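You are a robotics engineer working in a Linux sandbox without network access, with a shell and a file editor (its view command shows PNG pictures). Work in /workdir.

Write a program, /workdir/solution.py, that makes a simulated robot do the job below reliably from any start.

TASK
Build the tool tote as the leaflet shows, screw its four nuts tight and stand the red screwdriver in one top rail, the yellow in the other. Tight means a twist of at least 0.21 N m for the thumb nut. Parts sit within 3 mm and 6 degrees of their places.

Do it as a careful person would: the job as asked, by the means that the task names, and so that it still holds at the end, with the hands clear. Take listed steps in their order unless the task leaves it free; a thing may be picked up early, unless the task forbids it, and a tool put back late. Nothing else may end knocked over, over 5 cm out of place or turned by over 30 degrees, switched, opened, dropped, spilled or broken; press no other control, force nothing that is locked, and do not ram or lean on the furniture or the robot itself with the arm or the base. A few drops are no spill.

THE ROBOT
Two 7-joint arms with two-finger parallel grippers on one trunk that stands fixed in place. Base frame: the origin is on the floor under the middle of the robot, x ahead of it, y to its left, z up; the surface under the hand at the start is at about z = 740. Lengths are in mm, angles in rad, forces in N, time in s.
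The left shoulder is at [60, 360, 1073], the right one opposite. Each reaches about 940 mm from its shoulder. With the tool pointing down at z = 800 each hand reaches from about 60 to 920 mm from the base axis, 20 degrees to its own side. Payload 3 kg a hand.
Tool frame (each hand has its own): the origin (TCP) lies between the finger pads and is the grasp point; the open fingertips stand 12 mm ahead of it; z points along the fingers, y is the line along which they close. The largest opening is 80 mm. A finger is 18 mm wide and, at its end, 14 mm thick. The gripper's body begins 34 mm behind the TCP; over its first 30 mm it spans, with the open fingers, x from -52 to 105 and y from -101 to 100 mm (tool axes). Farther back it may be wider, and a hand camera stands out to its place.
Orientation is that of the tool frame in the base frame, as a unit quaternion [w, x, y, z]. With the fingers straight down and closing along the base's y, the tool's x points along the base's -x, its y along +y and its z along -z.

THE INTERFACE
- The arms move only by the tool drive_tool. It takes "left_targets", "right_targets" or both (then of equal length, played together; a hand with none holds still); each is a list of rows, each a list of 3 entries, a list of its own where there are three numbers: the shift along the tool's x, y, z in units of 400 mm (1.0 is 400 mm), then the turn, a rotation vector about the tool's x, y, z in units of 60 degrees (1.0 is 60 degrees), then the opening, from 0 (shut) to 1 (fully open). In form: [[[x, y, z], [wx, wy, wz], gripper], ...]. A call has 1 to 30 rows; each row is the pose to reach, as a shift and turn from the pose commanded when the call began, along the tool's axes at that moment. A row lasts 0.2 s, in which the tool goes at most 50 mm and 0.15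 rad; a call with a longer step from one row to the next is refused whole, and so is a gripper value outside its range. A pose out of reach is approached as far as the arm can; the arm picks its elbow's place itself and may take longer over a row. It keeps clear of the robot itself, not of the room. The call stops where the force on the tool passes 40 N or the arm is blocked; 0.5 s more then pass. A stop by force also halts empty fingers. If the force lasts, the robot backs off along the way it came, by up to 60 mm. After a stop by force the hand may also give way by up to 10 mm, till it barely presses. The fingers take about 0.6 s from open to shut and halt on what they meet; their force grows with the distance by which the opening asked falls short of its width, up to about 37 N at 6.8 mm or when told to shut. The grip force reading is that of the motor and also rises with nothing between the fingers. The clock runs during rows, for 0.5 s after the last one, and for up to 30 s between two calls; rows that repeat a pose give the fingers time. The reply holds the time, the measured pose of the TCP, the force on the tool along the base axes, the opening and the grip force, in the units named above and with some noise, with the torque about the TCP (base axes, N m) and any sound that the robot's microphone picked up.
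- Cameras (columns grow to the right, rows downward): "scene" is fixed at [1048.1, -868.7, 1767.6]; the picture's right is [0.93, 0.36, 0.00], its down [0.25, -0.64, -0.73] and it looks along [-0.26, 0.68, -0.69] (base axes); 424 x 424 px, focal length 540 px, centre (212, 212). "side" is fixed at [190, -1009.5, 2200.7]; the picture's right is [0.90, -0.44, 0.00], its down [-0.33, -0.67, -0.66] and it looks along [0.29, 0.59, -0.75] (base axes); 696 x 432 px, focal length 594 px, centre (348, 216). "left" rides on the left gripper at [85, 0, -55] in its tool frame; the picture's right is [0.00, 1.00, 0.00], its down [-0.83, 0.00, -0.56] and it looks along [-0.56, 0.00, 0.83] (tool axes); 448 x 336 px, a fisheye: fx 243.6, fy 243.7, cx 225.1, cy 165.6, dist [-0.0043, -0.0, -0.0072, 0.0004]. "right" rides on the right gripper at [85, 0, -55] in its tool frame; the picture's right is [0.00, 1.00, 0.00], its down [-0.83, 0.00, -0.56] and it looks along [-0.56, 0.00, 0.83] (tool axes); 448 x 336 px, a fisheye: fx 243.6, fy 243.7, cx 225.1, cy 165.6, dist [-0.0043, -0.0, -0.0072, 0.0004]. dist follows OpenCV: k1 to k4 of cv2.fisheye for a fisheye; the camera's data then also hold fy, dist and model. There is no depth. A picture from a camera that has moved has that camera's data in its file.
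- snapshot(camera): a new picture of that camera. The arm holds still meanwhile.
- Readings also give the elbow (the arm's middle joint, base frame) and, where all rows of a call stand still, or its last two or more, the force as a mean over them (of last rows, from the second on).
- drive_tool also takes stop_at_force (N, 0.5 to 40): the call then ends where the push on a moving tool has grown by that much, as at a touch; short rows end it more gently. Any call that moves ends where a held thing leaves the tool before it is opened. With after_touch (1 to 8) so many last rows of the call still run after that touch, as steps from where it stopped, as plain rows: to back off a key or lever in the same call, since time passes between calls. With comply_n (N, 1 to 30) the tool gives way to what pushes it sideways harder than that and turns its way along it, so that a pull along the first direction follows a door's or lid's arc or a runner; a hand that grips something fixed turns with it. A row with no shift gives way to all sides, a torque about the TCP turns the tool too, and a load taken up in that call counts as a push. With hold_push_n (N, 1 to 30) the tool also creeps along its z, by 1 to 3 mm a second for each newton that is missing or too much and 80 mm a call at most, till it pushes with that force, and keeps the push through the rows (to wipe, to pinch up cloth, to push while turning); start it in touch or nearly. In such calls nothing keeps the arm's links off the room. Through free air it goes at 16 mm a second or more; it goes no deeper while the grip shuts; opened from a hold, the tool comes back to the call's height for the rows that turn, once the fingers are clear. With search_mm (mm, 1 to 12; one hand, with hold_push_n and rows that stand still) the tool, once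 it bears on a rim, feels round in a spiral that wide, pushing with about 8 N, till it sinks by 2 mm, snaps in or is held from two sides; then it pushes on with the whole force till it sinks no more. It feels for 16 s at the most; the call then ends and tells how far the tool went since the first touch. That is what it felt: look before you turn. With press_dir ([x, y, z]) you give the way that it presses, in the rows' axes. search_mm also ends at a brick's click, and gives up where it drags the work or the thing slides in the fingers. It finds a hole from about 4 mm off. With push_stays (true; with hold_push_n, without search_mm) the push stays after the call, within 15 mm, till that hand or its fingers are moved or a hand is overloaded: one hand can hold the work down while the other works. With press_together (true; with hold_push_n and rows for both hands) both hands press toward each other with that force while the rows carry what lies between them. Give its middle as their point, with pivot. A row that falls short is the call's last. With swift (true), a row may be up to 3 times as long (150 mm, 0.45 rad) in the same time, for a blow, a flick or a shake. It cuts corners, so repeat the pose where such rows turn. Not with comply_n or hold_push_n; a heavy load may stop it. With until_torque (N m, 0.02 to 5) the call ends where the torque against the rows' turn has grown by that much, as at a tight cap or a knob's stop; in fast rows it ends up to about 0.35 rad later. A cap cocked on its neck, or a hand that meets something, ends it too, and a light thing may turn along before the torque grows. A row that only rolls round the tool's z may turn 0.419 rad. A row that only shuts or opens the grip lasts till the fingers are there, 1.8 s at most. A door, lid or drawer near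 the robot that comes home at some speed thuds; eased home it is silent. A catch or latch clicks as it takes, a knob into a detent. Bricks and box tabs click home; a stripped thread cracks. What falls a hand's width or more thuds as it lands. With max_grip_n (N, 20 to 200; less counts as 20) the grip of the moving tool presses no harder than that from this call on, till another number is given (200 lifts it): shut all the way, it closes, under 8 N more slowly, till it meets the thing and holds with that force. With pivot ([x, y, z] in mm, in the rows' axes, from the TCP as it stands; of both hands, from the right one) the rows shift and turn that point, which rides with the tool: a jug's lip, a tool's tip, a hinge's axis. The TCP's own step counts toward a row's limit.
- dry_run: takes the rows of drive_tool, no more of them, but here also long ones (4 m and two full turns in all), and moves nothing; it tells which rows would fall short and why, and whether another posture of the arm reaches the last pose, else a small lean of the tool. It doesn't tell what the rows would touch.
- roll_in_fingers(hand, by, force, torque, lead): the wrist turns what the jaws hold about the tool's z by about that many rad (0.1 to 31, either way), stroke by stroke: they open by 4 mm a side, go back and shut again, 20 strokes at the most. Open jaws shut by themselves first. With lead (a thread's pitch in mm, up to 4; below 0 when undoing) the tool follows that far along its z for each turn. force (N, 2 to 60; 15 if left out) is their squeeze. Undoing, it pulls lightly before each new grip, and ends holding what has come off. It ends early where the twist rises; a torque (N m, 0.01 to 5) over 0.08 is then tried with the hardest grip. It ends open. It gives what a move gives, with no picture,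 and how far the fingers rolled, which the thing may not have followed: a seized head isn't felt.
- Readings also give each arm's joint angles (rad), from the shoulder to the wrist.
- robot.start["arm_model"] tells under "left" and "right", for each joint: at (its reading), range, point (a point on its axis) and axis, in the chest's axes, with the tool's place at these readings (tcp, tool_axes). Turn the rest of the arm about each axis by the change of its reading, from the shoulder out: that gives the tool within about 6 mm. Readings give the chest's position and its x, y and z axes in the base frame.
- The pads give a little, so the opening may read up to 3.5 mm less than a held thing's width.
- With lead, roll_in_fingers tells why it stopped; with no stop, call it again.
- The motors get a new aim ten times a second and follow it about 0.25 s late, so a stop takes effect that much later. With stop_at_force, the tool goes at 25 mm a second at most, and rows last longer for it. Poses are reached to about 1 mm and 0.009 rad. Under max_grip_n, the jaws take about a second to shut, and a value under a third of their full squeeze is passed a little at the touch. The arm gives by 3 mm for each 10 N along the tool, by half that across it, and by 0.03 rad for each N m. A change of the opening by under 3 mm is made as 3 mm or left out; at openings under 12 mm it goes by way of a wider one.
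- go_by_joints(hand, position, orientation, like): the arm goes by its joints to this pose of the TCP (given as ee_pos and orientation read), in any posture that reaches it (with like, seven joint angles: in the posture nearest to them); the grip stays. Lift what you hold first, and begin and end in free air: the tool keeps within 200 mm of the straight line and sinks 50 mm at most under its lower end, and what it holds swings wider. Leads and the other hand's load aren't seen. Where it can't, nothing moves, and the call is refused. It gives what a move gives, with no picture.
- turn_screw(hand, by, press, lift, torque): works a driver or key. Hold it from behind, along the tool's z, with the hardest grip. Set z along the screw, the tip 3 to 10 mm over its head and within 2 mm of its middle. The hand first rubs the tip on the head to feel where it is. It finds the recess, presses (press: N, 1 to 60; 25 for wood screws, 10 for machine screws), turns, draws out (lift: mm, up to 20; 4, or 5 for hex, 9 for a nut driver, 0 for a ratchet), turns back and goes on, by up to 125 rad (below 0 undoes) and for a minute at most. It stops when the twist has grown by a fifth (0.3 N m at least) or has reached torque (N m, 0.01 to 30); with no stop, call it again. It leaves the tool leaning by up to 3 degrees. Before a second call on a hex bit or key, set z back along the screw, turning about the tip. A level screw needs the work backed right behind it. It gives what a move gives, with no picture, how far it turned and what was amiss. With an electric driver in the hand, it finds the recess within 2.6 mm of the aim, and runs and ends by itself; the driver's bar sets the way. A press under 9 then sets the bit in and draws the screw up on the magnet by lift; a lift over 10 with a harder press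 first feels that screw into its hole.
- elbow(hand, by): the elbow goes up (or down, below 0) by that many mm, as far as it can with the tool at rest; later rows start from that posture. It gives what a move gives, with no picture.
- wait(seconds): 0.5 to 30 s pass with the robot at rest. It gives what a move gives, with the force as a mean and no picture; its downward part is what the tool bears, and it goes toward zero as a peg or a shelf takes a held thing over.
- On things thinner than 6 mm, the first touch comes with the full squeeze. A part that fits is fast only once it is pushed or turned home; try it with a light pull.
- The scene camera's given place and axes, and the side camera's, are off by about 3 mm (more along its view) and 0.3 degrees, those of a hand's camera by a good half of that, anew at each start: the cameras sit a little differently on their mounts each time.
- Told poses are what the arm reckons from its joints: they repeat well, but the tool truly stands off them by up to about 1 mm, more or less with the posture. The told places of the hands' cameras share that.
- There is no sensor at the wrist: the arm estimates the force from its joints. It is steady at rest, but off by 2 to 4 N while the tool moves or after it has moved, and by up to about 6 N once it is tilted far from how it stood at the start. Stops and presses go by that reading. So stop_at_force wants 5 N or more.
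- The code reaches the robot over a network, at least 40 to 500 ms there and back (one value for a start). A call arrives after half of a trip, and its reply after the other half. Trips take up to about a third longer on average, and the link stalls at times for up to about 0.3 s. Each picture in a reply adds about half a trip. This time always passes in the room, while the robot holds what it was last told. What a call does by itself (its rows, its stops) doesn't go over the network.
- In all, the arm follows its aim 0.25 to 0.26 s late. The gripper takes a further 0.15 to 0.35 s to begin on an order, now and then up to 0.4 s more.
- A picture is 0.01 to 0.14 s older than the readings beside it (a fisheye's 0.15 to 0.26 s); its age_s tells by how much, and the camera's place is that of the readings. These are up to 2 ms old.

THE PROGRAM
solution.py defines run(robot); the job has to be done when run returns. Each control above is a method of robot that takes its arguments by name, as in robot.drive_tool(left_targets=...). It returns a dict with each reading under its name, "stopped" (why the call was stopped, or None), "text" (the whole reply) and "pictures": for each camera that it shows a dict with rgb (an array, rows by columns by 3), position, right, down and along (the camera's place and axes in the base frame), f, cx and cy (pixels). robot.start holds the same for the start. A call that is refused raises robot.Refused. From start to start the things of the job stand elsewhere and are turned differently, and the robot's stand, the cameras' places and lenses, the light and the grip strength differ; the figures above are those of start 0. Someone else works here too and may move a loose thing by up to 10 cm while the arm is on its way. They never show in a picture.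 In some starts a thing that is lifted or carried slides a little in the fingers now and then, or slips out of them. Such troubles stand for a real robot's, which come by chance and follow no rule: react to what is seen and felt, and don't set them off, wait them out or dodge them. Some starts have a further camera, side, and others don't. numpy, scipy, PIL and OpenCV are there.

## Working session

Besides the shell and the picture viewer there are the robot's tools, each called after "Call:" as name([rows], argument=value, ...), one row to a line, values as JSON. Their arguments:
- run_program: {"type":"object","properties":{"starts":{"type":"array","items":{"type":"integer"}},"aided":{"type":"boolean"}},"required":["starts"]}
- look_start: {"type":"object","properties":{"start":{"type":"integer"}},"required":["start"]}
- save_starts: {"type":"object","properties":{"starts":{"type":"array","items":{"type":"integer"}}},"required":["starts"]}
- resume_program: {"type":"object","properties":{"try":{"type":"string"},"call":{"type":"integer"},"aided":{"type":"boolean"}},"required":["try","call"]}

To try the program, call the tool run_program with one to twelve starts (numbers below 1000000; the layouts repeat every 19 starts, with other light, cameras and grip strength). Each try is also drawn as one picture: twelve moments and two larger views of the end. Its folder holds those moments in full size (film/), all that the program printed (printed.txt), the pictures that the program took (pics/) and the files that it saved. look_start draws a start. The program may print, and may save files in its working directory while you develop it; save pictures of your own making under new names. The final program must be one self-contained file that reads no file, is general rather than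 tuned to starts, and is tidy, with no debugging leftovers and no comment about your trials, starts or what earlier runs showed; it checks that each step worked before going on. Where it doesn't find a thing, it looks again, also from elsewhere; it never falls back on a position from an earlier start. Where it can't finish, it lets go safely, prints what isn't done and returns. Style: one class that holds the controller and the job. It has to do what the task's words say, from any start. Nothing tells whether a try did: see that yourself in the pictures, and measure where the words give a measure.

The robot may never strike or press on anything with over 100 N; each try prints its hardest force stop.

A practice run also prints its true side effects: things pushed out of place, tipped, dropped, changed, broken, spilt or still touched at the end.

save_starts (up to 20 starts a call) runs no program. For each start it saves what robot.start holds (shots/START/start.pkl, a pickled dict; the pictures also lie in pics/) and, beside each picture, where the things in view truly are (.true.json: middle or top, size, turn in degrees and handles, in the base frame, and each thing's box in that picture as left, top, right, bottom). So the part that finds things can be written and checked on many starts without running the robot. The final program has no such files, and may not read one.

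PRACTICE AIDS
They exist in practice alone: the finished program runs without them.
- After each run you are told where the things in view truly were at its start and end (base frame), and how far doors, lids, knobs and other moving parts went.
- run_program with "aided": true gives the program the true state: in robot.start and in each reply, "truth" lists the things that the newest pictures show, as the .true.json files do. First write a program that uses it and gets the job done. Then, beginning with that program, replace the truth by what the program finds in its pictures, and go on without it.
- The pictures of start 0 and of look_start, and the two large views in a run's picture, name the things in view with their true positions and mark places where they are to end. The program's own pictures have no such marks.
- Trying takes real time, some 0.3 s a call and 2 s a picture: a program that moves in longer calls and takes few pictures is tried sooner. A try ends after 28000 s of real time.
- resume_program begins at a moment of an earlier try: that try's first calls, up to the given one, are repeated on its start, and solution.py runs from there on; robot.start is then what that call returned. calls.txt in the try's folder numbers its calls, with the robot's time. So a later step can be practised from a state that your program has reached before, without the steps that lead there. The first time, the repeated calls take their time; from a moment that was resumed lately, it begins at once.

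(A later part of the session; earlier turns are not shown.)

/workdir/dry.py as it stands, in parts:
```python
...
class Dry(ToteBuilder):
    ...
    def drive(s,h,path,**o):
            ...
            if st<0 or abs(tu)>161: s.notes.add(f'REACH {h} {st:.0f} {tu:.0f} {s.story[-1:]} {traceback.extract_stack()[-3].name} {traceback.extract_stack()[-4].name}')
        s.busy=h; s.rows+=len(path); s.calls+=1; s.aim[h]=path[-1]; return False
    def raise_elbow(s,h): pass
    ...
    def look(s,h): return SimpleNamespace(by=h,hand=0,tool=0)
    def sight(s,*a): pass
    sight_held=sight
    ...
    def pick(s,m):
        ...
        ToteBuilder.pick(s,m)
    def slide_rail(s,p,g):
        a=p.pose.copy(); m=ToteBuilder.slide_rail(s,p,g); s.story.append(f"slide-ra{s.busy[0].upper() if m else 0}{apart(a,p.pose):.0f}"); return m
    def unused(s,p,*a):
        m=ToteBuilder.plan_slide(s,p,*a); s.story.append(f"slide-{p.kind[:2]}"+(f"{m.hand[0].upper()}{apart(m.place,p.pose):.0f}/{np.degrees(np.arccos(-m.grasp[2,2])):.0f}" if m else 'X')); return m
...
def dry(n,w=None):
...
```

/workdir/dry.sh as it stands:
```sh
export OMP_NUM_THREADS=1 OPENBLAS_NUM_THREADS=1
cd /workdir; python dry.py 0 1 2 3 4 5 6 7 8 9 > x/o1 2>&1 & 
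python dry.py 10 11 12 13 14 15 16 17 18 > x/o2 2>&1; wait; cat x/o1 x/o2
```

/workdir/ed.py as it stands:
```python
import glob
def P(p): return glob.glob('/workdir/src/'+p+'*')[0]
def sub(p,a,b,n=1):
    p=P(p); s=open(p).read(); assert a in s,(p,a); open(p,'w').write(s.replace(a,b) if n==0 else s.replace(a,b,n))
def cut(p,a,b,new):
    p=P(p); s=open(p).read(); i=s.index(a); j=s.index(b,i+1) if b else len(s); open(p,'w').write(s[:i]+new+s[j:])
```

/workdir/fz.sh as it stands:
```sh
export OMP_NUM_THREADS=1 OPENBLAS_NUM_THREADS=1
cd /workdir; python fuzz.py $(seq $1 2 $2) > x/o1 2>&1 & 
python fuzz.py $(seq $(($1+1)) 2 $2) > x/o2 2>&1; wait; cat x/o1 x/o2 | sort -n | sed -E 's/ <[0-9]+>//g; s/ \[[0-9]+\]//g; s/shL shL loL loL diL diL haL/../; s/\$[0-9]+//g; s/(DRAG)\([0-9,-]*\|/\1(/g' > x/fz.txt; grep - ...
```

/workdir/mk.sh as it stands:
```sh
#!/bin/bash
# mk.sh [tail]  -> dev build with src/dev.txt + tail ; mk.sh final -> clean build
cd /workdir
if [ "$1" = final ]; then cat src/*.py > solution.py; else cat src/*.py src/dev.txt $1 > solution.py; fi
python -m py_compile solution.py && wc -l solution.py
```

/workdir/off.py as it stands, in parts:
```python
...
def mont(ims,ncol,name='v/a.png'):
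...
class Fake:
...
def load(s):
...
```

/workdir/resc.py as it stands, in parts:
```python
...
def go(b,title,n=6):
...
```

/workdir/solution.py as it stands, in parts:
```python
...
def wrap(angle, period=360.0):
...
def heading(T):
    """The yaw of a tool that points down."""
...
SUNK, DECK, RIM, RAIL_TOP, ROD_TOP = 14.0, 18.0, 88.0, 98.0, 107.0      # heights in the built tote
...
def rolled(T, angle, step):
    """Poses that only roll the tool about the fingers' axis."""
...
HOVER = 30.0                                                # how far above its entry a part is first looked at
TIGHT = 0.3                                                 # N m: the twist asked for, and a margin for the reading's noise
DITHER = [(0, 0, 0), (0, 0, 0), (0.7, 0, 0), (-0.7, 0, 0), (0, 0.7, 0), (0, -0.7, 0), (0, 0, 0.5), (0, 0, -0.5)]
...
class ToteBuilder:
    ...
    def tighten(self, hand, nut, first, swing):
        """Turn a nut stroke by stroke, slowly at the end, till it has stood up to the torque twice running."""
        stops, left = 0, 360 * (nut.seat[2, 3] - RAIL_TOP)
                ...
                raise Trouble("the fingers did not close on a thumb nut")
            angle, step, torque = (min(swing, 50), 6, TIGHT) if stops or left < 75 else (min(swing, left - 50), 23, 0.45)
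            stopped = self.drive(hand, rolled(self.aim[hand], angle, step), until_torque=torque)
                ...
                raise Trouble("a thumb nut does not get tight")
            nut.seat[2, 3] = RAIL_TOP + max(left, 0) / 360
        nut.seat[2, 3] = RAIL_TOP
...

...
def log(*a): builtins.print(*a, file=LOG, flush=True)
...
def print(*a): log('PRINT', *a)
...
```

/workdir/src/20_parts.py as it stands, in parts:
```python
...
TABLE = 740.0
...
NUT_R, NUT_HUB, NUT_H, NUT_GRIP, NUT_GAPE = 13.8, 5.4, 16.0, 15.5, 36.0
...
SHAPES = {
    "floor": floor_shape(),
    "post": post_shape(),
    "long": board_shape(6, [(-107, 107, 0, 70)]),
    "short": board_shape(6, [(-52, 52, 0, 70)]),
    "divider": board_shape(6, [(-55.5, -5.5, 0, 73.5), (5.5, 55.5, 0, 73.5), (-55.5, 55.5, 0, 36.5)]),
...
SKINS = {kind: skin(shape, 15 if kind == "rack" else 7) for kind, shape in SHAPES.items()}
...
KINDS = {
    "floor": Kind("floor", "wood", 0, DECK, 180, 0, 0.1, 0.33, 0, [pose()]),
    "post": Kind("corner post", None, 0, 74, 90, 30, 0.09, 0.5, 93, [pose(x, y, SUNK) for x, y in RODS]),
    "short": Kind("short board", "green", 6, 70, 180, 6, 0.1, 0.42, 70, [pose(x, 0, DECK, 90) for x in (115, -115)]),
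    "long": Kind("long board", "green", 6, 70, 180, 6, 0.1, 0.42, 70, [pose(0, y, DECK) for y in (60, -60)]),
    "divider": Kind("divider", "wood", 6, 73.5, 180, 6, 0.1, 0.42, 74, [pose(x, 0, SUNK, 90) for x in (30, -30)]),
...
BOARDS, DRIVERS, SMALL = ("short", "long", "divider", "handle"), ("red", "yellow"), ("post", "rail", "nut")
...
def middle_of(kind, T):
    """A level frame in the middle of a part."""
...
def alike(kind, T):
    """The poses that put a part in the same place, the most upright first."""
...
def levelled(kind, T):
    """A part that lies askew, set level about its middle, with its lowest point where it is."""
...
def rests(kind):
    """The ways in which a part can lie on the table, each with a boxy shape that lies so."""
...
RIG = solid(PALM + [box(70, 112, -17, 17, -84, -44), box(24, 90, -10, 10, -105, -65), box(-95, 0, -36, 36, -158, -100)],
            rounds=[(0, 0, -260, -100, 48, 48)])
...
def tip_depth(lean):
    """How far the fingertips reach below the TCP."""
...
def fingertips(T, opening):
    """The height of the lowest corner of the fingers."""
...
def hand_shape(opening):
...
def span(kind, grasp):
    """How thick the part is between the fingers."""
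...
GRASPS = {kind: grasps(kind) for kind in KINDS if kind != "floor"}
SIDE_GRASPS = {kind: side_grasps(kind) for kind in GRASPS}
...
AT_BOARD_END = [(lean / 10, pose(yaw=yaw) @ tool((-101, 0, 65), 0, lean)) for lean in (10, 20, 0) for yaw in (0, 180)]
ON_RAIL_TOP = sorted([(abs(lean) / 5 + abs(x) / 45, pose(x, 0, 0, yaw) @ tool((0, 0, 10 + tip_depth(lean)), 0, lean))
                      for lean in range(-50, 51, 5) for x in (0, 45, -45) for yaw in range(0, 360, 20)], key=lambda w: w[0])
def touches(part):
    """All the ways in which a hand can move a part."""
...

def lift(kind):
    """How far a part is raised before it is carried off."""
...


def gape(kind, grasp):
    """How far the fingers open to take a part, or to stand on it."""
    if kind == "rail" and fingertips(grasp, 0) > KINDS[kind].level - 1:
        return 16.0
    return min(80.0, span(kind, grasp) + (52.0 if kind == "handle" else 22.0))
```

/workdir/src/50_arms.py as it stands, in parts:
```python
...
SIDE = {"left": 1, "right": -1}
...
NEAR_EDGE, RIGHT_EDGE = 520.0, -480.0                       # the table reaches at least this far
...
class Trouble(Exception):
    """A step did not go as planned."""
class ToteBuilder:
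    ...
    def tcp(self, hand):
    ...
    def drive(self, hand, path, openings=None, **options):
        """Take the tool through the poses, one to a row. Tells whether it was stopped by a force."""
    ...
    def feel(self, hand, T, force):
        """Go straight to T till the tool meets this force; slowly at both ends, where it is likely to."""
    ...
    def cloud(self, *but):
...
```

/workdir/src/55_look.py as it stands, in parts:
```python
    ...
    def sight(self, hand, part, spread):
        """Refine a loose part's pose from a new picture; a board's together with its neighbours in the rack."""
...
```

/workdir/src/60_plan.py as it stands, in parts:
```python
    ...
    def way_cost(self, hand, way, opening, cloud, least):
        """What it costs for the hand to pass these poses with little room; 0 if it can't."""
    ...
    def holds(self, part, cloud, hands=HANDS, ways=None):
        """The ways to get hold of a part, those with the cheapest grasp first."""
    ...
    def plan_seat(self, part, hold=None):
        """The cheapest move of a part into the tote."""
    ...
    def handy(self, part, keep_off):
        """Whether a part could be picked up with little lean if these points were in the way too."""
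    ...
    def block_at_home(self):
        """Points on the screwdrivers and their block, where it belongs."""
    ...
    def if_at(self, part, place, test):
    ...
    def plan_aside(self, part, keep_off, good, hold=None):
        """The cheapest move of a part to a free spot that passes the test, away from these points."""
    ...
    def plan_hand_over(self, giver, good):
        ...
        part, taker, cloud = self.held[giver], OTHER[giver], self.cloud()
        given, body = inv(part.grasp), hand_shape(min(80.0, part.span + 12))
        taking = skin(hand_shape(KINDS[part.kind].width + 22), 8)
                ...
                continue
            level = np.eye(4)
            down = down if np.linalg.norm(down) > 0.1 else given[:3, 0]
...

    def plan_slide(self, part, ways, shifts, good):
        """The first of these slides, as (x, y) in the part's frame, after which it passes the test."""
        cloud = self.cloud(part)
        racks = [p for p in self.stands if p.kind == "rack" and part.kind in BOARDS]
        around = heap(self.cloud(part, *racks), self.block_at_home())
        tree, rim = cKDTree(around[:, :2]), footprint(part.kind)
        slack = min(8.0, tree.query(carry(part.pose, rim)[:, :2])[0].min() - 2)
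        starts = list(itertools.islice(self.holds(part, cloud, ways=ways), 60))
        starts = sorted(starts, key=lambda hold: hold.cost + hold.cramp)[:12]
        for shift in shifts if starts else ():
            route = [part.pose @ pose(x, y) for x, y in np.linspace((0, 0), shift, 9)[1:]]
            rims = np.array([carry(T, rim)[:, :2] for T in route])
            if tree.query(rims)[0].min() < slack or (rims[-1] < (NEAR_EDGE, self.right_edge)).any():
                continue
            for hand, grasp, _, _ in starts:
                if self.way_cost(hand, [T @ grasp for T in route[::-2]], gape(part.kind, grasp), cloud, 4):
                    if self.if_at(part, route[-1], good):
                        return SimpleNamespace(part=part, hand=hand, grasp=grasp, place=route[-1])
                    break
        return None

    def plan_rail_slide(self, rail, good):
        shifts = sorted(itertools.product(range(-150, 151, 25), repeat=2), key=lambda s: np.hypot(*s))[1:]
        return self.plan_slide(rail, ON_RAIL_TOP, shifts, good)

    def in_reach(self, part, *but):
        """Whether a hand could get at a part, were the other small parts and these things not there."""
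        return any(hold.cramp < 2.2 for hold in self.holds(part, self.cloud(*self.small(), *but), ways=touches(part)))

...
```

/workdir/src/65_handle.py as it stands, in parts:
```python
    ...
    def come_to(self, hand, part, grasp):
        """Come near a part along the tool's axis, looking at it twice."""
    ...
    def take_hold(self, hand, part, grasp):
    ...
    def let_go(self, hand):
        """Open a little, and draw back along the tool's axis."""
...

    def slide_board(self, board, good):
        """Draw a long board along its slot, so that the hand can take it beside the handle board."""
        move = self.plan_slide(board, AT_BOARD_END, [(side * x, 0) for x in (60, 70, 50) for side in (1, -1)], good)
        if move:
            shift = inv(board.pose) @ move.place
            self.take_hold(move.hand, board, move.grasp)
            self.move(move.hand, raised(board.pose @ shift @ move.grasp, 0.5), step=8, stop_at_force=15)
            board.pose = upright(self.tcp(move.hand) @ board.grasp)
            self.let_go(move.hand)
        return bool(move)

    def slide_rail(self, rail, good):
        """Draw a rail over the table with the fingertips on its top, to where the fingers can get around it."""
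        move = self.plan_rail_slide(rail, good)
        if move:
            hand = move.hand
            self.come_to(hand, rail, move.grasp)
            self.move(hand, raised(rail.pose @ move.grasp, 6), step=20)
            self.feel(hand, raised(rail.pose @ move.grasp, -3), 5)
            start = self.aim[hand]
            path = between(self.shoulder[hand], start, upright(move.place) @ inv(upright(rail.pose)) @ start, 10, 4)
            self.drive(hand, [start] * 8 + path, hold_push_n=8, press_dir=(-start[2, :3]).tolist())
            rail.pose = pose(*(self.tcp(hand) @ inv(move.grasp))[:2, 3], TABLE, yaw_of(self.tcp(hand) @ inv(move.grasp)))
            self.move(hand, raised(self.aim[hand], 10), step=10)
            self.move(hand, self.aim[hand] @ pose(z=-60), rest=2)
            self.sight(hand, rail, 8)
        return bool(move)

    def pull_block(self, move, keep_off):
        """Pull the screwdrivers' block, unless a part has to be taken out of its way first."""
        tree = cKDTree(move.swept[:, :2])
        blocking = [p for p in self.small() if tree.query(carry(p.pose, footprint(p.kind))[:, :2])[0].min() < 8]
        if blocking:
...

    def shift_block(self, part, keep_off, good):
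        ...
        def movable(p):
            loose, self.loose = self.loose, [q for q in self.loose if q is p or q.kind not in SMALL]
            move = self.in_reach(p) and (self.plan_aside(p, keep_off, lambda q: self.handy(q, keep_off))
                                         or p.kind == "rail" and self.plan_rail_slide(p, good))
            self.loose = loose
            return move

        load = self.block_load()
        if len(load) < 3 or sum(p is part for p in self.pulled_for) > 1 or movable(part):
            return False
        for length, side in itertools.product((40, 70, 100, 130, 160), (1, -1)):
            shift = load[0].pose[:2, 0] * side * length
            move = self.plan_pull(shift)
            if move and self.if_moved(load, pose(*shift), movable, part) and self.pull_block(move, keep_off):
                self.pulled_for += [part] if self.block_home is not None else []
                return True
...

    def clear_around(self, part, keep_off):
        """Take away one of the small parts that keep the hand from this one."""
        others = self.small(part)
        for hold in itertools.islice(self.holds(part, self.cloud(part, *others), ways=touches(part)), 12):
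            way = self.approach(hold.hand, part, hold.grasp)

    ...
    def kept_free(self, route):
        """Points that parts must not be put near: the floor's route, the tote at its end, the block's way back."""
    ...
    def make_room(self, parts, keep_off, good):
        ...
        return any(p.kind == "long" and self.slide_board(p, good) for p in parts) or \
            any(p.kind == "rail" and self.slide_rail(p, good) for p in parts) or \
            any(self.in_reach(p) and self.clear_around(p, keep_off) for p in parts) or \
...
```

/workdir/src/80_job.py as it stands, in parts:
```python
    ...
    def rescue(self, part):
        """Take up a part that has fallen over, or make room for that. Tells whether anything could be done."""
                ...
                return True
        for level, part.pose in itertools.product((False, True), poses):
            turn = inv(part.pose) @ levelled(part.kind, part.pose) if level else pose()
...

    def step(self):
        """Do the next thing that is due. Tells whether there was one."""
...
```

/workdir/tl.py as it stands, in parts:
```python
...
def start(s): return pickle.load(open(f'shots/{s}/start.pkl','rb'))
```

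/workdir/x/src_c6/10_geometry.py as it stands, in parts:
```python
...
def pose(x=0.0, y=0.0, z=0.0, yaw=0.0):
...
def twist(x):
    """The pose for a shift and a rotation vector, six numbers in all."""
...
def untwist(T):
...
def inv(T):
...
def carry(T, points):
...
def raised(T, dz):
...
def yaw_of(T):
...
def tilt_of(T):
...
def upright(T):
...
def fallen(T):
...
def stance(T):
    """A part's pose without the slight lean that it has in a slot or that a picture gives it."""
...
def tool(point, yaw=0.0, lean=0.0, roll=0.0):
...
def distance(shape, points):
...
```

```bash
cd /workdir && cat > t.py <<'E'
from ed import *
sub('65','def clear_around(self, part, keep_off):','def clear_around(self, part, keep_off, ways=None):')
sub('65','self.cloud(part, *others), ways=touches(part))','self.cloud(part, *others), ways=ways or touches(part))')
cut('80','        for level, part.pose in itertools.product(','    def step(','''        for tidy, level, part.pose in itertools.product((False, True), (False, True), poses):
            turn = inv(part.pose) @ levelled(part.kind, part.pose) if level else pose()
            ways = [(cost, turn @ grasp) for cost, grasp in GRASPS[part.kind] + SIDE_GRASPS[part.kind]]
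            if tidy and self.clear_around(part, keep_off, ways):
                return True
            hold = min(self.holds(part, self.cloud(part), ways=ways), default=None,
                       key=lambda h: h.cost + h.cramp - (h.hand == "left"))
            if hold:
                self.pick(SimpleNamespace(part=part, hand=hold.hand, grasp=hold.grasp))
                part.grasp = part.grasp @ turn
                return True
        return False

''')
E
python t.py; sed -i 's/    def sight(s,\*a): pass/    def sight(s,*a): return True/' dry.py; python resc.py
cat > resc2.py <<'E'
from resc import *
KS=dict(post=1,short=5,long=7,divider=9,handle=11,rail=2,nut=14,red=18)
def case(seed,kind):
    rng=np.random.default_rng(seed); n=int(rng.integers(19)); b=Dry(Fake(start(n))); b.floor,b.loose,b.stands=pickle.load(open(f'x/w{n}.pkl','rb'))
    b.notes=set(); b.rows=b.calls=0; b.story=[]
    k=KS[kind] if kind!='nut' or seed%2 else 2
    while len(b.built)-1<k or (k>4 and not b.sited): b.step()
    p=[q for q in b.loose if q.kind==kind][0]; tree=cKDTree(b.cloud(p)[:,:2]); R_=rests(kind); R_=[r for r in R_ if fallen(r[0])]
    for i in range(3000):
        s=rng.uniform(); c=p.pose[:2,3]*s+b.floor[:2,3]*(1-s)+rng.normal(size=2)*(30+i/20)
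        T=pose(*c,TABLE,rng.uniform(0,360))@R_[rng.integers(len(R_))][0]; q=carry(T,SKINS[kind])[:,:2]
        if tree.query(q)[0].min()>3 and q[:,0].min()>520 and q[:,0].max()<900 and (np.abs(carry(inv(b.floor),np.c_[q,q[:,0]*0])[:,:2])>(137,82)).any(1).all(): break
    p.pose=alike(kind,T)[0]
    return go(b,f'{kind}{seed} L{n} t{tilt_of(p.pose):.0f}',8)
if __name__=='__main__':
    ims=[case(s,k) for k in sys.argv[3:] for s in range(int(sys.argv[1]),int(sys.argv[2]))]
    mont(ims,3,f'v/r_{sys.argv[3]}.png')
E
export OMP_NUM_THREADS=1; (python resc2.py 0 6 post nut rail > x/o1 2>&1 &  python resc2.py 0 3 short long divider handle red > x/o2 2>&1; wait; cat x/o1 x/o2 | cut -c1-250)
```

```text
[('post', array([617., 224., 761.,  71., -68., 114.]), 79)] 3
39 poL>/75 HANDOVER  [cpu 1]
[('rail', array([ 661., -175.,  745.,  -11.,   -2.,   16.]), 11)] 3
41 slide-ra00 slide-ra00 DRAG(612,30,90|1) poR slide-ra00 poR/25$7 slide-ra00 shL <0> shL <0> LEFT [cpu 36]
[('post', array([ 609., -193.,  756.,    1.,   90.,   -1.]), 90)] 2
54 poL>/40$12  [cpu 1]
post0 L16 t90 poR>/90 HANDOVER  [cpu 1]
post1 L8 t90 poR>/90 HANDOVER  [cpu 1]
post2 L15 t90 poR>/90 HANDOVER  [cpu 1]
post3 L15 t90 raR>/5$5 poR>/75 HANDOVER  [cpu 2]
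post4 L13 t90 poL>/75 HANDOVER  [cpu 1]
post5 L12 t90 poR>/90 HANDOVER  [cpu 1]
nut0 L16 t90 nuL>/105 TROUBLE a thumb nut is held the wrong way  [cpu 4]
nut1 L8 t90 nuR>/105 TROUBLE a thumb nut is held the wrong way  [cpu 4]
nut2 L15 t90 nuR>/90 TROUBLE a thumb nut is held the wrong way  [cpu 3]
nut3 L15 t180 nuR>/165 HANDOVER  [cpu 5]
nut4 L13 t90 raR>/10$8 DRAG(630,-10,90|0) TROUBLE the floor may have pushed a part along LEFT [cpu 9]
nut5 L12 t90 nuR>/105 TROUBLE a thumb nut is held the wrong way  [cpu 4]
rail0 L16 t90 nuR>/40$14 slide-ra00 slide-raR25 raR>$5 slide-ra00 slide-ra00 DRAG(630,-30,90|0) poR poR slide-ra00 shL <0> LEFT [cpu 12]
rail1 L8 t90 poR/5 poR>/30$9 nuR> nuR> slide-ra00 slide-ra00 DRAG(630,10,100|0) slide-ra00 poR/10$5 slide-ra00 shL <5> LEFT [cpu 9]
rail2 L15 t90 poR slide-ra00 slide-ra00 DRAG(612,10,-90|0) slide-ra00 poR/15$6 slide-ra00 shL <0> shL <0> loL <15> LEFT [cpu 10]
rail3 L15 t90 poR slide-ra00 slide-ra00 DRAG(612,10,-90|0) slide-ra00 poR/15$6 slide-ra00 shL <0> shL <0> loL <15> LEFT [cpu 11]
rail4 L13 t90 slide-ra00 slide-ra00 DRAG(612,10,90|0) TROUBLE the floor may have pushed a part along LEFT [cpu 5]
rail5 L12 t90 raR>/20$9 slide-ra00 slide-ra00 DRAG(650,10,110|0) poR slide-ra00 poR/15$5 slide-ra00 shL <5> shL <5> loL <5> LEFT [cpu 12]
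short0 L16 t90 TROUBLE a short board can't be brought to its place LEFT [cpu 0]
short1 L8 t90 shL>/90 HANDOVER <5>  [cpu 0]
short2 L15 t90 TROUBLE a short board can't be brought to its place LEFT [cpu 0]
long0 L16 t90 TROUBLE a long board can't be brought to its place LEFT [cpu 1]
long1 L8 t90 TROUBLE a long board can't be brought to its place LEFT [cpu 1]
long2 L15 t90 TROUBLE a long board can't be brought to its place LEFT [cpu 1]
divider0 L16 t90 TROUBLE a divider can't be brought to its place LEFT [cpu 0]
divider1 L8 t90 diL>/90 HANDOVER <5>  [cpu 0]
divider2 L15 t90 diL>/90 HANDOVER <0>  [cpu 0]
Traceback (most recent call last):
  File "/workdir/resc2.py", line 16, in <module>
    ims=[case(s,k) for k in sys.argv[3:] for s in range(int(sys.argv[1]),int(sys.argv[2]))]
         ~~~~^^^^^
  File "/workdir/resc2.py", line 8, in case
    p=[q for q in b.loose if q.kind==kind][0]; tree=cKDTree(b.cloud(p)[:,:2]); R_=rests(kind); R_=[r for r in R_ if fallen(r[0])]
      ~~~~~~~~~~~~~~~~~~~~~~~~~~~~~~~~~~~~^^^
IndexError: list index out of range
```

```bash
cd /workdir && cat > t.py <<'E'
from ed import *
# general fingertip slide
cut('20','ON_RAIL_TOP =','def lift(','''FINGERTIP_DOWN = [(abs(lean) / 5, tool((0, 0, 1 + tip_depth(lean)), yaw, lean))
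                  for lean in range(-50, 51, 5) for yaw in range(0, 360, 20)]


def on_top(part):
    """Ways to stand the shut fingertips on a part: in its middle, or toward one of its ends."""
    T, size = stance(part.pose), np.ptp(SKINS[part.kind], axis=0)
    points, ways = carry(T, SKINS[part.kind]), []
    for side in (0, 1, -1) if size.max() > 100 else (0,):
        spot = middle_of(part.kind, T)[:2, 3] + 0.3 * side * size.max() * T[:2, size.argmax()]
        top = inv(T) @ pose(*spot, points[np.linalg.norm(points[:, :2] - spot, axis=1) < 17, 2].max(), yaw_of(T))
        ways += [(cost + abs(side), top @ grasp) for cost, grasp in FINGERTIP_DOWN]
    if fallen(T):
        ways = [way for way in ways if distance(RIG, carry(inv(way[1]), SKINS[part.kind][::5])).min() > 5]
    return sorted(ways, key=lambda way: way[0])


def touches(part):
    """All the ways in which a hand can move a part that stands as it should."""
    return sorted(GRASPS[part.kind] + (on_top(part) if part.kind == "rail" else []), key=lambda way: way[0])


def takings(kind, given):
    """The ways, as (how the part is turned over, grasp), to take a part that the other hand holds with this grasp."""
    body = hand_shape(min(80.0, span(kind, given) + 10))
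    taking = skin(hand_shape(KINDS[kind].width + 16), 8)
    for (_, grasp), turn in itertools.product(GRASPS[kind], alike(kind, pose())):
        T = inv(given) @ turn @ grasp
        if T[2, 2] < 0.3 and all(distance(body, carry(T @ pose(z=z), taking)).min() > 3.5 for z in (0, -20)):
            yield turn, grasp


''')
cut('20','    if kind == "rail" and fingertips(grasp','    return min(80.0, span(kind, grasp) + (52','''    if distance(SHAPES[kind], carry(grasp, [(-9, 0, 12), (9, 0, 12), (0, 0, 6)])).min() > 0.5:
        return 0.0
''')
sub('20','''(52.0 if kind == "handle" else 22.0))''','''{"handle": 52.0, "nut": 16.0}.get(kind, 22.0))''')
sub('20','KINDS[kind].width + 16), 8)','gape(kind, GRASPS[kind][0][1])), 8)')
cut('60','    def plan_slide(','    def in_reach(','''    def plan_slide(self, part, ways, shifts, good):
        """The first of these slides over the table after which the part lies free and passes the test."""
        cloud, points = self.cloud(part), carry(part.pose, SKINS[part.kind])[:, :2]
        racks = [p for p in self.stands if p.kind == "rack" and part.kind in BOARDS and not fallen(part.pose)]
        tree = cKDTree(np.unique(heap(self.cloud(part, *racks), self.block_at_home())[:, :2].round(), axis=0))
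        points = np.unique((points / 6).round(), axis=0) * 6
        starts = sorted(itertools.islice(self.holds(part, cloud, ways=ways), 60), key=lambda hold: hold.cost + hold.cramp)[:12]
        flat = levelled(part.kind, part.pose) if fallen(part.pose) else part.pose
        flat = raised(flat, (TABLE - carry(flat, SKINS[part.kind])[:, 2].min()) * fallen(part.pose))
        for shift in shifts if starts else ():
            route = np.linspace((0, 0), shift, 9)
            overlap = (tree.query(points + route[:, None], distance_upper_bound=6)[0] < 6).sum(1)
            if overlap[-1] or overlap.max() > overlap[0] or (points + shift < (NEAR_EDGE, self.right_edge)).any():
                continue
            for hand, grasp, _, _ in starts:
                way = [pose(*step) @ stance(part.pose) @ grasp for step in route[:0:-2]]
                if self.way_cost(hand, way, gape(part.kind, grasp), cloud, 4):
                    if self.if_at(part, pose(*shift) @ flat, good):
                        return SimpleNamespace(part=part, hand=hand, grasp=grasp, shift=pose(*shift))
                    break
        return None

    def plan_fingertip_slide(self, part, good):
        shifts = sorted(itertools.product(range(-150, 151, 25), repeat=2), key=lambda s: np.hypot(*s))[1:]
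        return self.plan_slide(part, on_top(part), shifts, good)

''')
sub('65','plan_rail_slide','plan_fingertip_slide',0)
cut('65','    def slide_board(','    def pull_block(','''    def slide_board(self, board, good):
        """Draw a long board along its slot, so that the hand can take it beside the handle board."""
        shifts = [side * length * board.pose[:2, 0] for length in (60, 70, 50) for side in (1, -1)]
        move = self.plan_slide(board, AT_BOARD_END, shifts, good)
        if move:
            self.take_hold(move.hand, board, move.grasp)
            self.move(move.hand, raised(move.shift @ board.pose @ move.grasp, 0.5), step=8, stop_at_force=15)
            board.pose = upright(self.tcp(move.hand) @ board.grasp)
            self.let_go(move.hand)
        return bool(move)

    def slide(self, part, good):
        """Draw a part over the table with the fingertips on its top, to where the fingers can get around it."""
        move = self.plan_fingertip_slide(part, good)
        if not move:
            return False
        hand = move.hand
        self.come_to(hand, part, move.grasp)
        self.move(hand, raised(stance(part.pose) @ move.grasp, 6), step=20)
        self.feel(hand, raised(stance(part.pose) @ move.grasp, -6), 5)
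        start = self.aim[hand]
        path = between(self.shoulder[hand], start, move.shift @ start, 10)
        self.drive(hand, [start] * 8 + path, hold_push_n=8, press_dir=(-start[2, :3]).tolist())
        part.pose = pose(*(self.tcp(hand) - start)[:2, 3]) @ part.pose
        self.move(hand, raised(self.aim[hand], 10), step=10)
        self.move(hand, self.aim[hand] @ pose(z=-60), rest=2)
        if fallen(part.pose):
            raise Trouble(f"a {KINDS[part.kind].name} that had fallen was drawn into the open")
        self.sight(hand, part, 8)
        return True

''')
sub('65','self.slide_rail(p, good)','self.slide(p, good)')
cut('60','        given, body = inv(part.grasp)','            level = np.eye(4)','''        given = inv(part.grasp)
        for turn, grasp in itertools.islice(takings(part.kind, given), 40):
            taken = turn @ grasp
            down, across = given[:3, 2] + taken[:3, 2], SIDE[giver] * (taken[:3, 2] - given[:3, 2])
''')
cut('80','        for tidy, level, part.pose in itertools.product(','    def step(','''        self.loose = self.loose
        return self.take_fallen(part) or \\
            any(self.clear_around(part, keep_off, ways) for _, ways in self.side_ways(part)) or \\
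            self.slide(part, lambda p: any(self.side_holds(p)))

    def side_ways(self, part):
        """The grasps on a fallen part as it lies and, if it lies askew, as if it were level; with that turn."""
        for level, T in itertools.product((False, True), alike(part.kind, part.pose)):
            turn, flip = inv(T) @ levelled(part.kind, T), inv(part.pose) @ T
            if not level or tilt_of(turn) > 3 or abs(yaw_of(turn)) > 3:
                turn = turn if level else pose()
                yield turn, [(cost, flip @ turn @ grasp) for cost, grasp in GRASPS[part.kind] + SIDE_GRASPS[part.kind]]

''')
E
echo skip
```

```text
skip
```

```bash
cd /workdir && python - <<'E'
s=open('t.py').read()
s=s[:s.index("cut('80','        for tidy")]
s+='''
cut('80','    def rescue(','    def step(',\'\'\'    def rescue(self, part):
        """Take up a part that has fallen over, or make room for that. Tells whether anything could be done."""
        keep_off, ways = self.kept_free([self.floor]), GRASPS[part.kind] + SIDE_GRASPS[part.kind]

        def direct(p):
            move = self.plan_aside(p, keep_off, lambda q: self.handy(q, keep_off)) if p.kind in SMALL else self.plan_seat(p)
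            return move and move.cost < 16 and move

        def passed_on(p):
            holds = sorted(self.holds(p, self.cloud(p), ways=ways), key=lambda h: h.cost + h.cramp - (h.hand == "left"))
            return next((hold for hold in holds[:30] if any(takings(p.kind, hold.grasp))), None)

        def free(p):
            return any(hold.cramp < 1.8 for turn in guises(p) for hold in self.holds(p, self.cloud(p), ways=turned(turn, ways)))

        for test, turn in itertools.product((direct, passed_on), guises(part)):
            hold = self.if_at(part, part.pose @ turn, test)
            if hold:
                self.pick(SimpleNamespace(part=part, hand=hold.hand, grasp=turn @ hold.grasp))
                part.grasp = part.grasp @ turn
                return True
        return any(self.clear_around(part, keep_off, turned(turn, ways)) for turn in guises(part)) or self.slide(part, free)

\'\'\')
sub('20','def rests(kind):',\'\'\'def guises(part):
    """The poses that a fallen part can be taken for, in its own frame: either way up, as it lies or set level."""
    level = levelled(part.kind, part.pose)
    poses = [part.pose] + [level] * bool(np.linalg.norm(untwist(inv(part.pose) @ level)[3:]) > 3)
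    return [inv(part.pose) @ T for P in poses for T in alike(part.kind, P)]


def rests(kind):\'\'\')
sub('20','def touches(part):',\'\'\'def turned(turn, ways):
    return [(cost, turn @ grasp) for cost, grasp in ways]


def touches(part):\'\'\')
cut('20','    if kind in BOARDS:\\n        places =','    leans = (180',\'\'\'    if kind in BOARDS + ("rail",):
        places = {"long": (20, 45, 70, 90), "short": (38,), "divider": (38,), "handle": (), "rail": (60, 30)}[kind]
        depth = -8.0 if kind == "rail" else 1.8
        return [(abs(lean) / 10, pose(yaw=yaw) @ twist([0, 0, KINDS[kind].level / 2, roll, 0, 0]) @
                 tool((-x, 0, tip_depth(lean) - depth), 0, lean) @ pose(yaw=half)) for lean in (0, 15, -15, 30, -30)
                for x in places for roll in (90, -90) for yaw in (0, 180) for half in (0, 180)]
    heights = {"post": (22, 34, 10), "nut": ((NUT_HUB + NUT_H) / 2,)}.get(kind, (88, 63))
\'\'\')
sub('20','if kind in BOARDS and abs(grasp[2, 1]) > 0.7','if kind in BOARDS + ("rail",) and abs(grasp[2, 1]) > 0.7')
sub('20','(180, 165, 150, 135, 105, 90, 75)','(180, 165, 150, 135, 120)')
'''
open('t.py','w').write(s)
E
python t.py; sed -i 's/def slide_rail(s,p,g):/def slide(s,p,g):/; s/m=ToteBuilder.slide_rail(s,p,g)/m=s.slide0(p,g)/; s/slide-ra{s/slide-{p.kind[:2]}{s/' dry.py; python - <<'E'
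s=open('/workdir/dry.py').read()
s=s.replace("    def unused(","""    def slide0(s,p,g):
        try: return ToteBuilder.slide(s,p,g)
        except Trouble:
            T=levelled(p.kind,p.pose); p.pose=raised(T,TABLE-carry(T,SKINS[p.kind])[:,2].min()); return True
    def unused(""")
s=s.replace("s.rows+=len(path); s.calls+=1; s.aim[h]=path[-1]","s.rows+=len(path); s.calls+=1; s.aim[h]=path[-1]")
open('/workdir/dry.py','w').write(s)
E
sed -i 's/handle=11,rail=2,nut=14,red=18/handle=11,rail=2,nut=14,red=18/; s/while len(b.built)-1<k or/while len(b.built)-1<k or/' resc2.py; sed -i 's/p=\[q for q in b.loose if q.kind==kind\]\[0\]/p=([q for q in b.loose if q.kind==kind] or [q for q in b.loose if q.kind in DRIVERS])[0]/' resc2.py; python resc.py;  export OMP_NUM_THREADS=1; (python resc2.py 0 6 post nut rail > x/o1 2>&1 &  python resc2.py 0 3 short long divider red > x/o2 2>&1; wait; cat x/o1 x/o2 | cut -c1-250)
```

```text
[('post', array([617., 224., 761.,  71., -68., 114.]), 79)] 3
39 poL>/75 HANDOVER  [cpu 1]
[('rail', array([ 661., -175.,  745.,  -11.,   -2.,   16.]), 11)] 3
41 nuR> raR>/11  [cpu 1]
[('post', array([ 609., -193.,  756.,    1.,   90.,   -1.]), 90)] 2
54 poL>/140  [cpu 1]
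post0 L16 t90 poR>/90 HANDOVER  [cpu 1]
post1 L8 t90 poR>/90 HANDOVER  [cpu 1]
post2 L15 t90 poR>/90 HANDOVER  [cpu 1]
post3 L15 t90 raR>/5$5 poR>/75 HANDOVER  [cpu 1]
post4 L13 t90 poL>/75 HANDOVER  [cpu 1]
post5 L12 t90 poR>/90 HANDOVER  [cpu 1]
nut0 L16 t90 slide-nu00 raR> slide-nuR50 nuR>/120 HANDOVER  [cpu 29]
nut1 L8 t90 nuR>/135 HANDOVER  [cpu 4]
nut2 L15 t90 slide-nuR35 nuR>/120 HANDOVER  [cpu 21]
nut3 L15 t180 nuR>/165 HANDOVER REACH left 196 174 ['HANDOVER'] set_down go_on_with REACH left 263 172 ['HANDOVER'] set_down go_on_with  [cpu 4]
nut4 L13 t90 slide-nuR112 nuR>/120 HANDOVER  [cpu 25]
nut5 L12 t90 nuR>/120 HANDOVER  [cpu 3]
rail0 L16 t90 raR>/90 HANDOVER  [cpu 1]
rail1 L8 t90 raR>/90 HANDOVER  [cpu 21]
rail2 L15 t90 raR>/90 HANDOVER  [cpu 1]
rail3 L15 t90 raR>/90 HANDOVER  [cpu 1]
rail4 L13 t90 raL>/90 HANDOVER  [cpu 1]
rail5 L12 t90 raR>/90 HANDOVER  [cpu 13]
short0 L16 t90 slide-sh00 TROUBLE a short board can't be brought to its place LEFT [cpu 3]
short1 L8 t90 shL>/90 HANDOVER <5>  [cpu 0]
short2 L15 t90 slide-shL50 shL>/90 HANDOVER <0>  [cpu 2]
long0 L16 t90 slide-loL50 loL>/90 HANDOVER <15>  [cpu 4]
long1 L8 t90 slide-loL25 loL>/90 HANDOVER <25>  [cpu 1]
long2 L15 t90 slide-loL50 loL>/90 HANDOVER <15>  [cpu 4]
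divider0 L16 t90 slide-diL75 diL>/90 HANDOVER <0>  [cpu 3]
divider1 L8 t90 diL>/90 HANDOVER <5>  [cpu 0]
divider2 L15 t90 diL>/90 HANDOVER <0>  [cpu 0]
red0 L16 t90 yeR>/90 HANDOVER <0>  [cpu 1]
red1 L8 t90 slide-yeR75 yeR>/60 HANDOVER <40>  [cpu 7]
red2 L15 t90 slide-yeR75 slide-yeR35 yeR>/90 HANDOVER <45>  [cpu 8]
```

```bash
cd /workdir && cat > t.py <<'E'
from ed import *
cut('70','            angle, step, torque =','            nut.seat[2, 3] = RAIL_TOP + max','''            tight = float(np.clip(PAD_TORQUE * self.now[hand + "_grip_force"], *TIGHT))
            angle, step, torque = (min(swing, 50), 6, tight) if stops or left < 75 else (min(swing, left - 50), 23, 0.45)
            stopped = self.drive(hand, rolled(self.aim[hand], angle, step), until_torque=torque)
            stops = stops + 1 if stopped else 0
            left -= wrap(start - heading(self.tcp(hand)) - 90) + 90
            log("stroke", stroke, round(left), stops)
            if stops > 1 and left < -30 or stops > 4 or left < -500:       # at the last, the pads have long been slipping
                break
''')
sub('70','''till it has stood up to the torque twice running."""''','''till it is down and has stood up to the torque twice running."""''')
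cut('50','TIGHT = 0.3','BENDS','''TIGHT = (0.25, 0.3)                                         # N m: the twist asked for, with a margin for the reading's noise
PAD_TORQUE = 0.012                                          # N m that the pads pass to a nut for each N of grip
''')
E
python t.py; cat x/full.txt x/quick.txt > x/tmp.txt; ./mk.sh x/tmp.txt; python -m pyflakes solution.py 2>&1 | head; ./dry.sh | sed -E 's/ <[0-9]+>//g; s/ \[[0-9]+\]//g; s/\$[0-9]+//g' | grep -E "TROUBLE|Trace|Error|REACH|PULL|slide" | cut -c1-220
```

```text
2170 solution.py
python3.13: No module named pyflakes
0 poR poL poR/5 poL/10 slide-raR25 raR>/5 slide-ra00 PULL-40 slide-raR79 raR> PULL-40 nuR>/30 PULL80 DRAG(650,10,110|4) .. raR raR/5 nuR nuR nuR nuR>/10 nuR reR yeR [931s cpu 26]
3 poR poR slide-raR25 raR> DRAG(630,-30,-90|0) poR poR/25 .. raR raR nuR nuR nuR nuR reR/10 yeR/10 [738s cpu 11]
4 poR poR raR> raR> PULL-40 nuR>/35 PULL40 DRAG(650,-50,-100|0) poR poR .. raR raR nuR nuR nuR nuR reR yeR/10 [818s cpu 27]
5 poR poL nuR> nuR> slide-raR25 raR>/5 slide-raR25 raR> DRAG(630,10,100|0) poR poR .. raR raR nuR nuR nuR>/10 nuR nuR>/10 nuR reR/10 yeR/20 [919s cpu 37]
9 poL poR raR> nuR> PULL-100 nuR>/35 PULL100 DRAG(612,10,90|1) poR poR .. raR raR nuR nuR nuR nuL>/20 nuR reR yeR [892s cpu 23]
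10 poR poR/10 raR> raR> nuR> DRAG(612,-10,90|0) poR poR shL shL loL loL diL diL haL/6 raR raR nuR nuR nuR nuL>/20 nuR reR yeR/10 REACH left -6 60 ['<15>'] slide_board <genexpr> REACH left -6 60 ['<15>'] let_go slide_boar
14 poL poR poR raR> DRAG(630,-30,90|0) poR PULL-70 nuR>/35 PULL70 .. raR raR nuR nuR nuR nuR>/10 nuR reR yeR [866s cpu 15]
```

```bash
cd /workdir && cat > t.py <<'E'
from ed import *
sub('65','raised(move.shift @ board.pose @ move.grasp, 0.5)','raised(move.shift @ stance(board.pose) @ move.grasp, 0.5)')
E
python t.py; python dry.py 10 | cut -c1-300; cat x/full.txt x/quick.txt > x/tmp.txt; ./mk.sh x/tmp.txt; cat > chk.py <<'E'
import ast,sys,builtins,symtable
src=open('/workdir/solution.py').read(); t=symtable.symtable(src,'s','exec'); top={s.get_name() for s in t.get_symbols() if s.is_assigned() or s.is_imported() or s.is_namespace()}
used=set()
def walk(t):
    for s in t.get_symbols():
        if s.is_global() and s.is_referenced() or (t.get_type()=='module' and s.is_referenced()):
            used.add(s.get_name())
            if s.get_name() not in top and not hasattr(builtins,s.get_name()): print('undefined',s.get_name(),'in',t.get_name())
    for c in t.get_children(): walk(c)
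walk(t); print('unused',top-used)
tree=ast.parse(src); cls=[n for n in tree.body if isinstance(n,ast.ClassDef) and n.name=='ToteBuilder'][0]
meth={n.name for n in cls.body if isinstance(n,ast.FunctionDef)}; att={n.attr for n in ast.walk(cls) if isinstance(n,ast.Attribute) and isinstance(n.value,ast.Name) and n.value.id=='self'}
sto={n.attr for n in ast.walk(cls) if isinstance(n,ast.Attribute) and isinstance(n.ctx,ast.Store)}
print('no attr',att-meth-sto,'unused methods',meth-att)
E
python chk.py
```

```text
10 poR poR/10 raR> raR> nuR> DRAG(612,-10,90|0) poR poR shL <0> shL <0> loL <15> loL <15> diL <0> diL <0> haL/6$7 <30> raR raR nuR [123] nuR [81] nuR [123] nuL>/20$7 nuR [72] reR <15> yeR/10 <15> [836s cpu 22]
2170 solution.py
unused {'grasps', 'run', 'side_grasps'}
no attr set() unused methods {'build', '__init__'}
```

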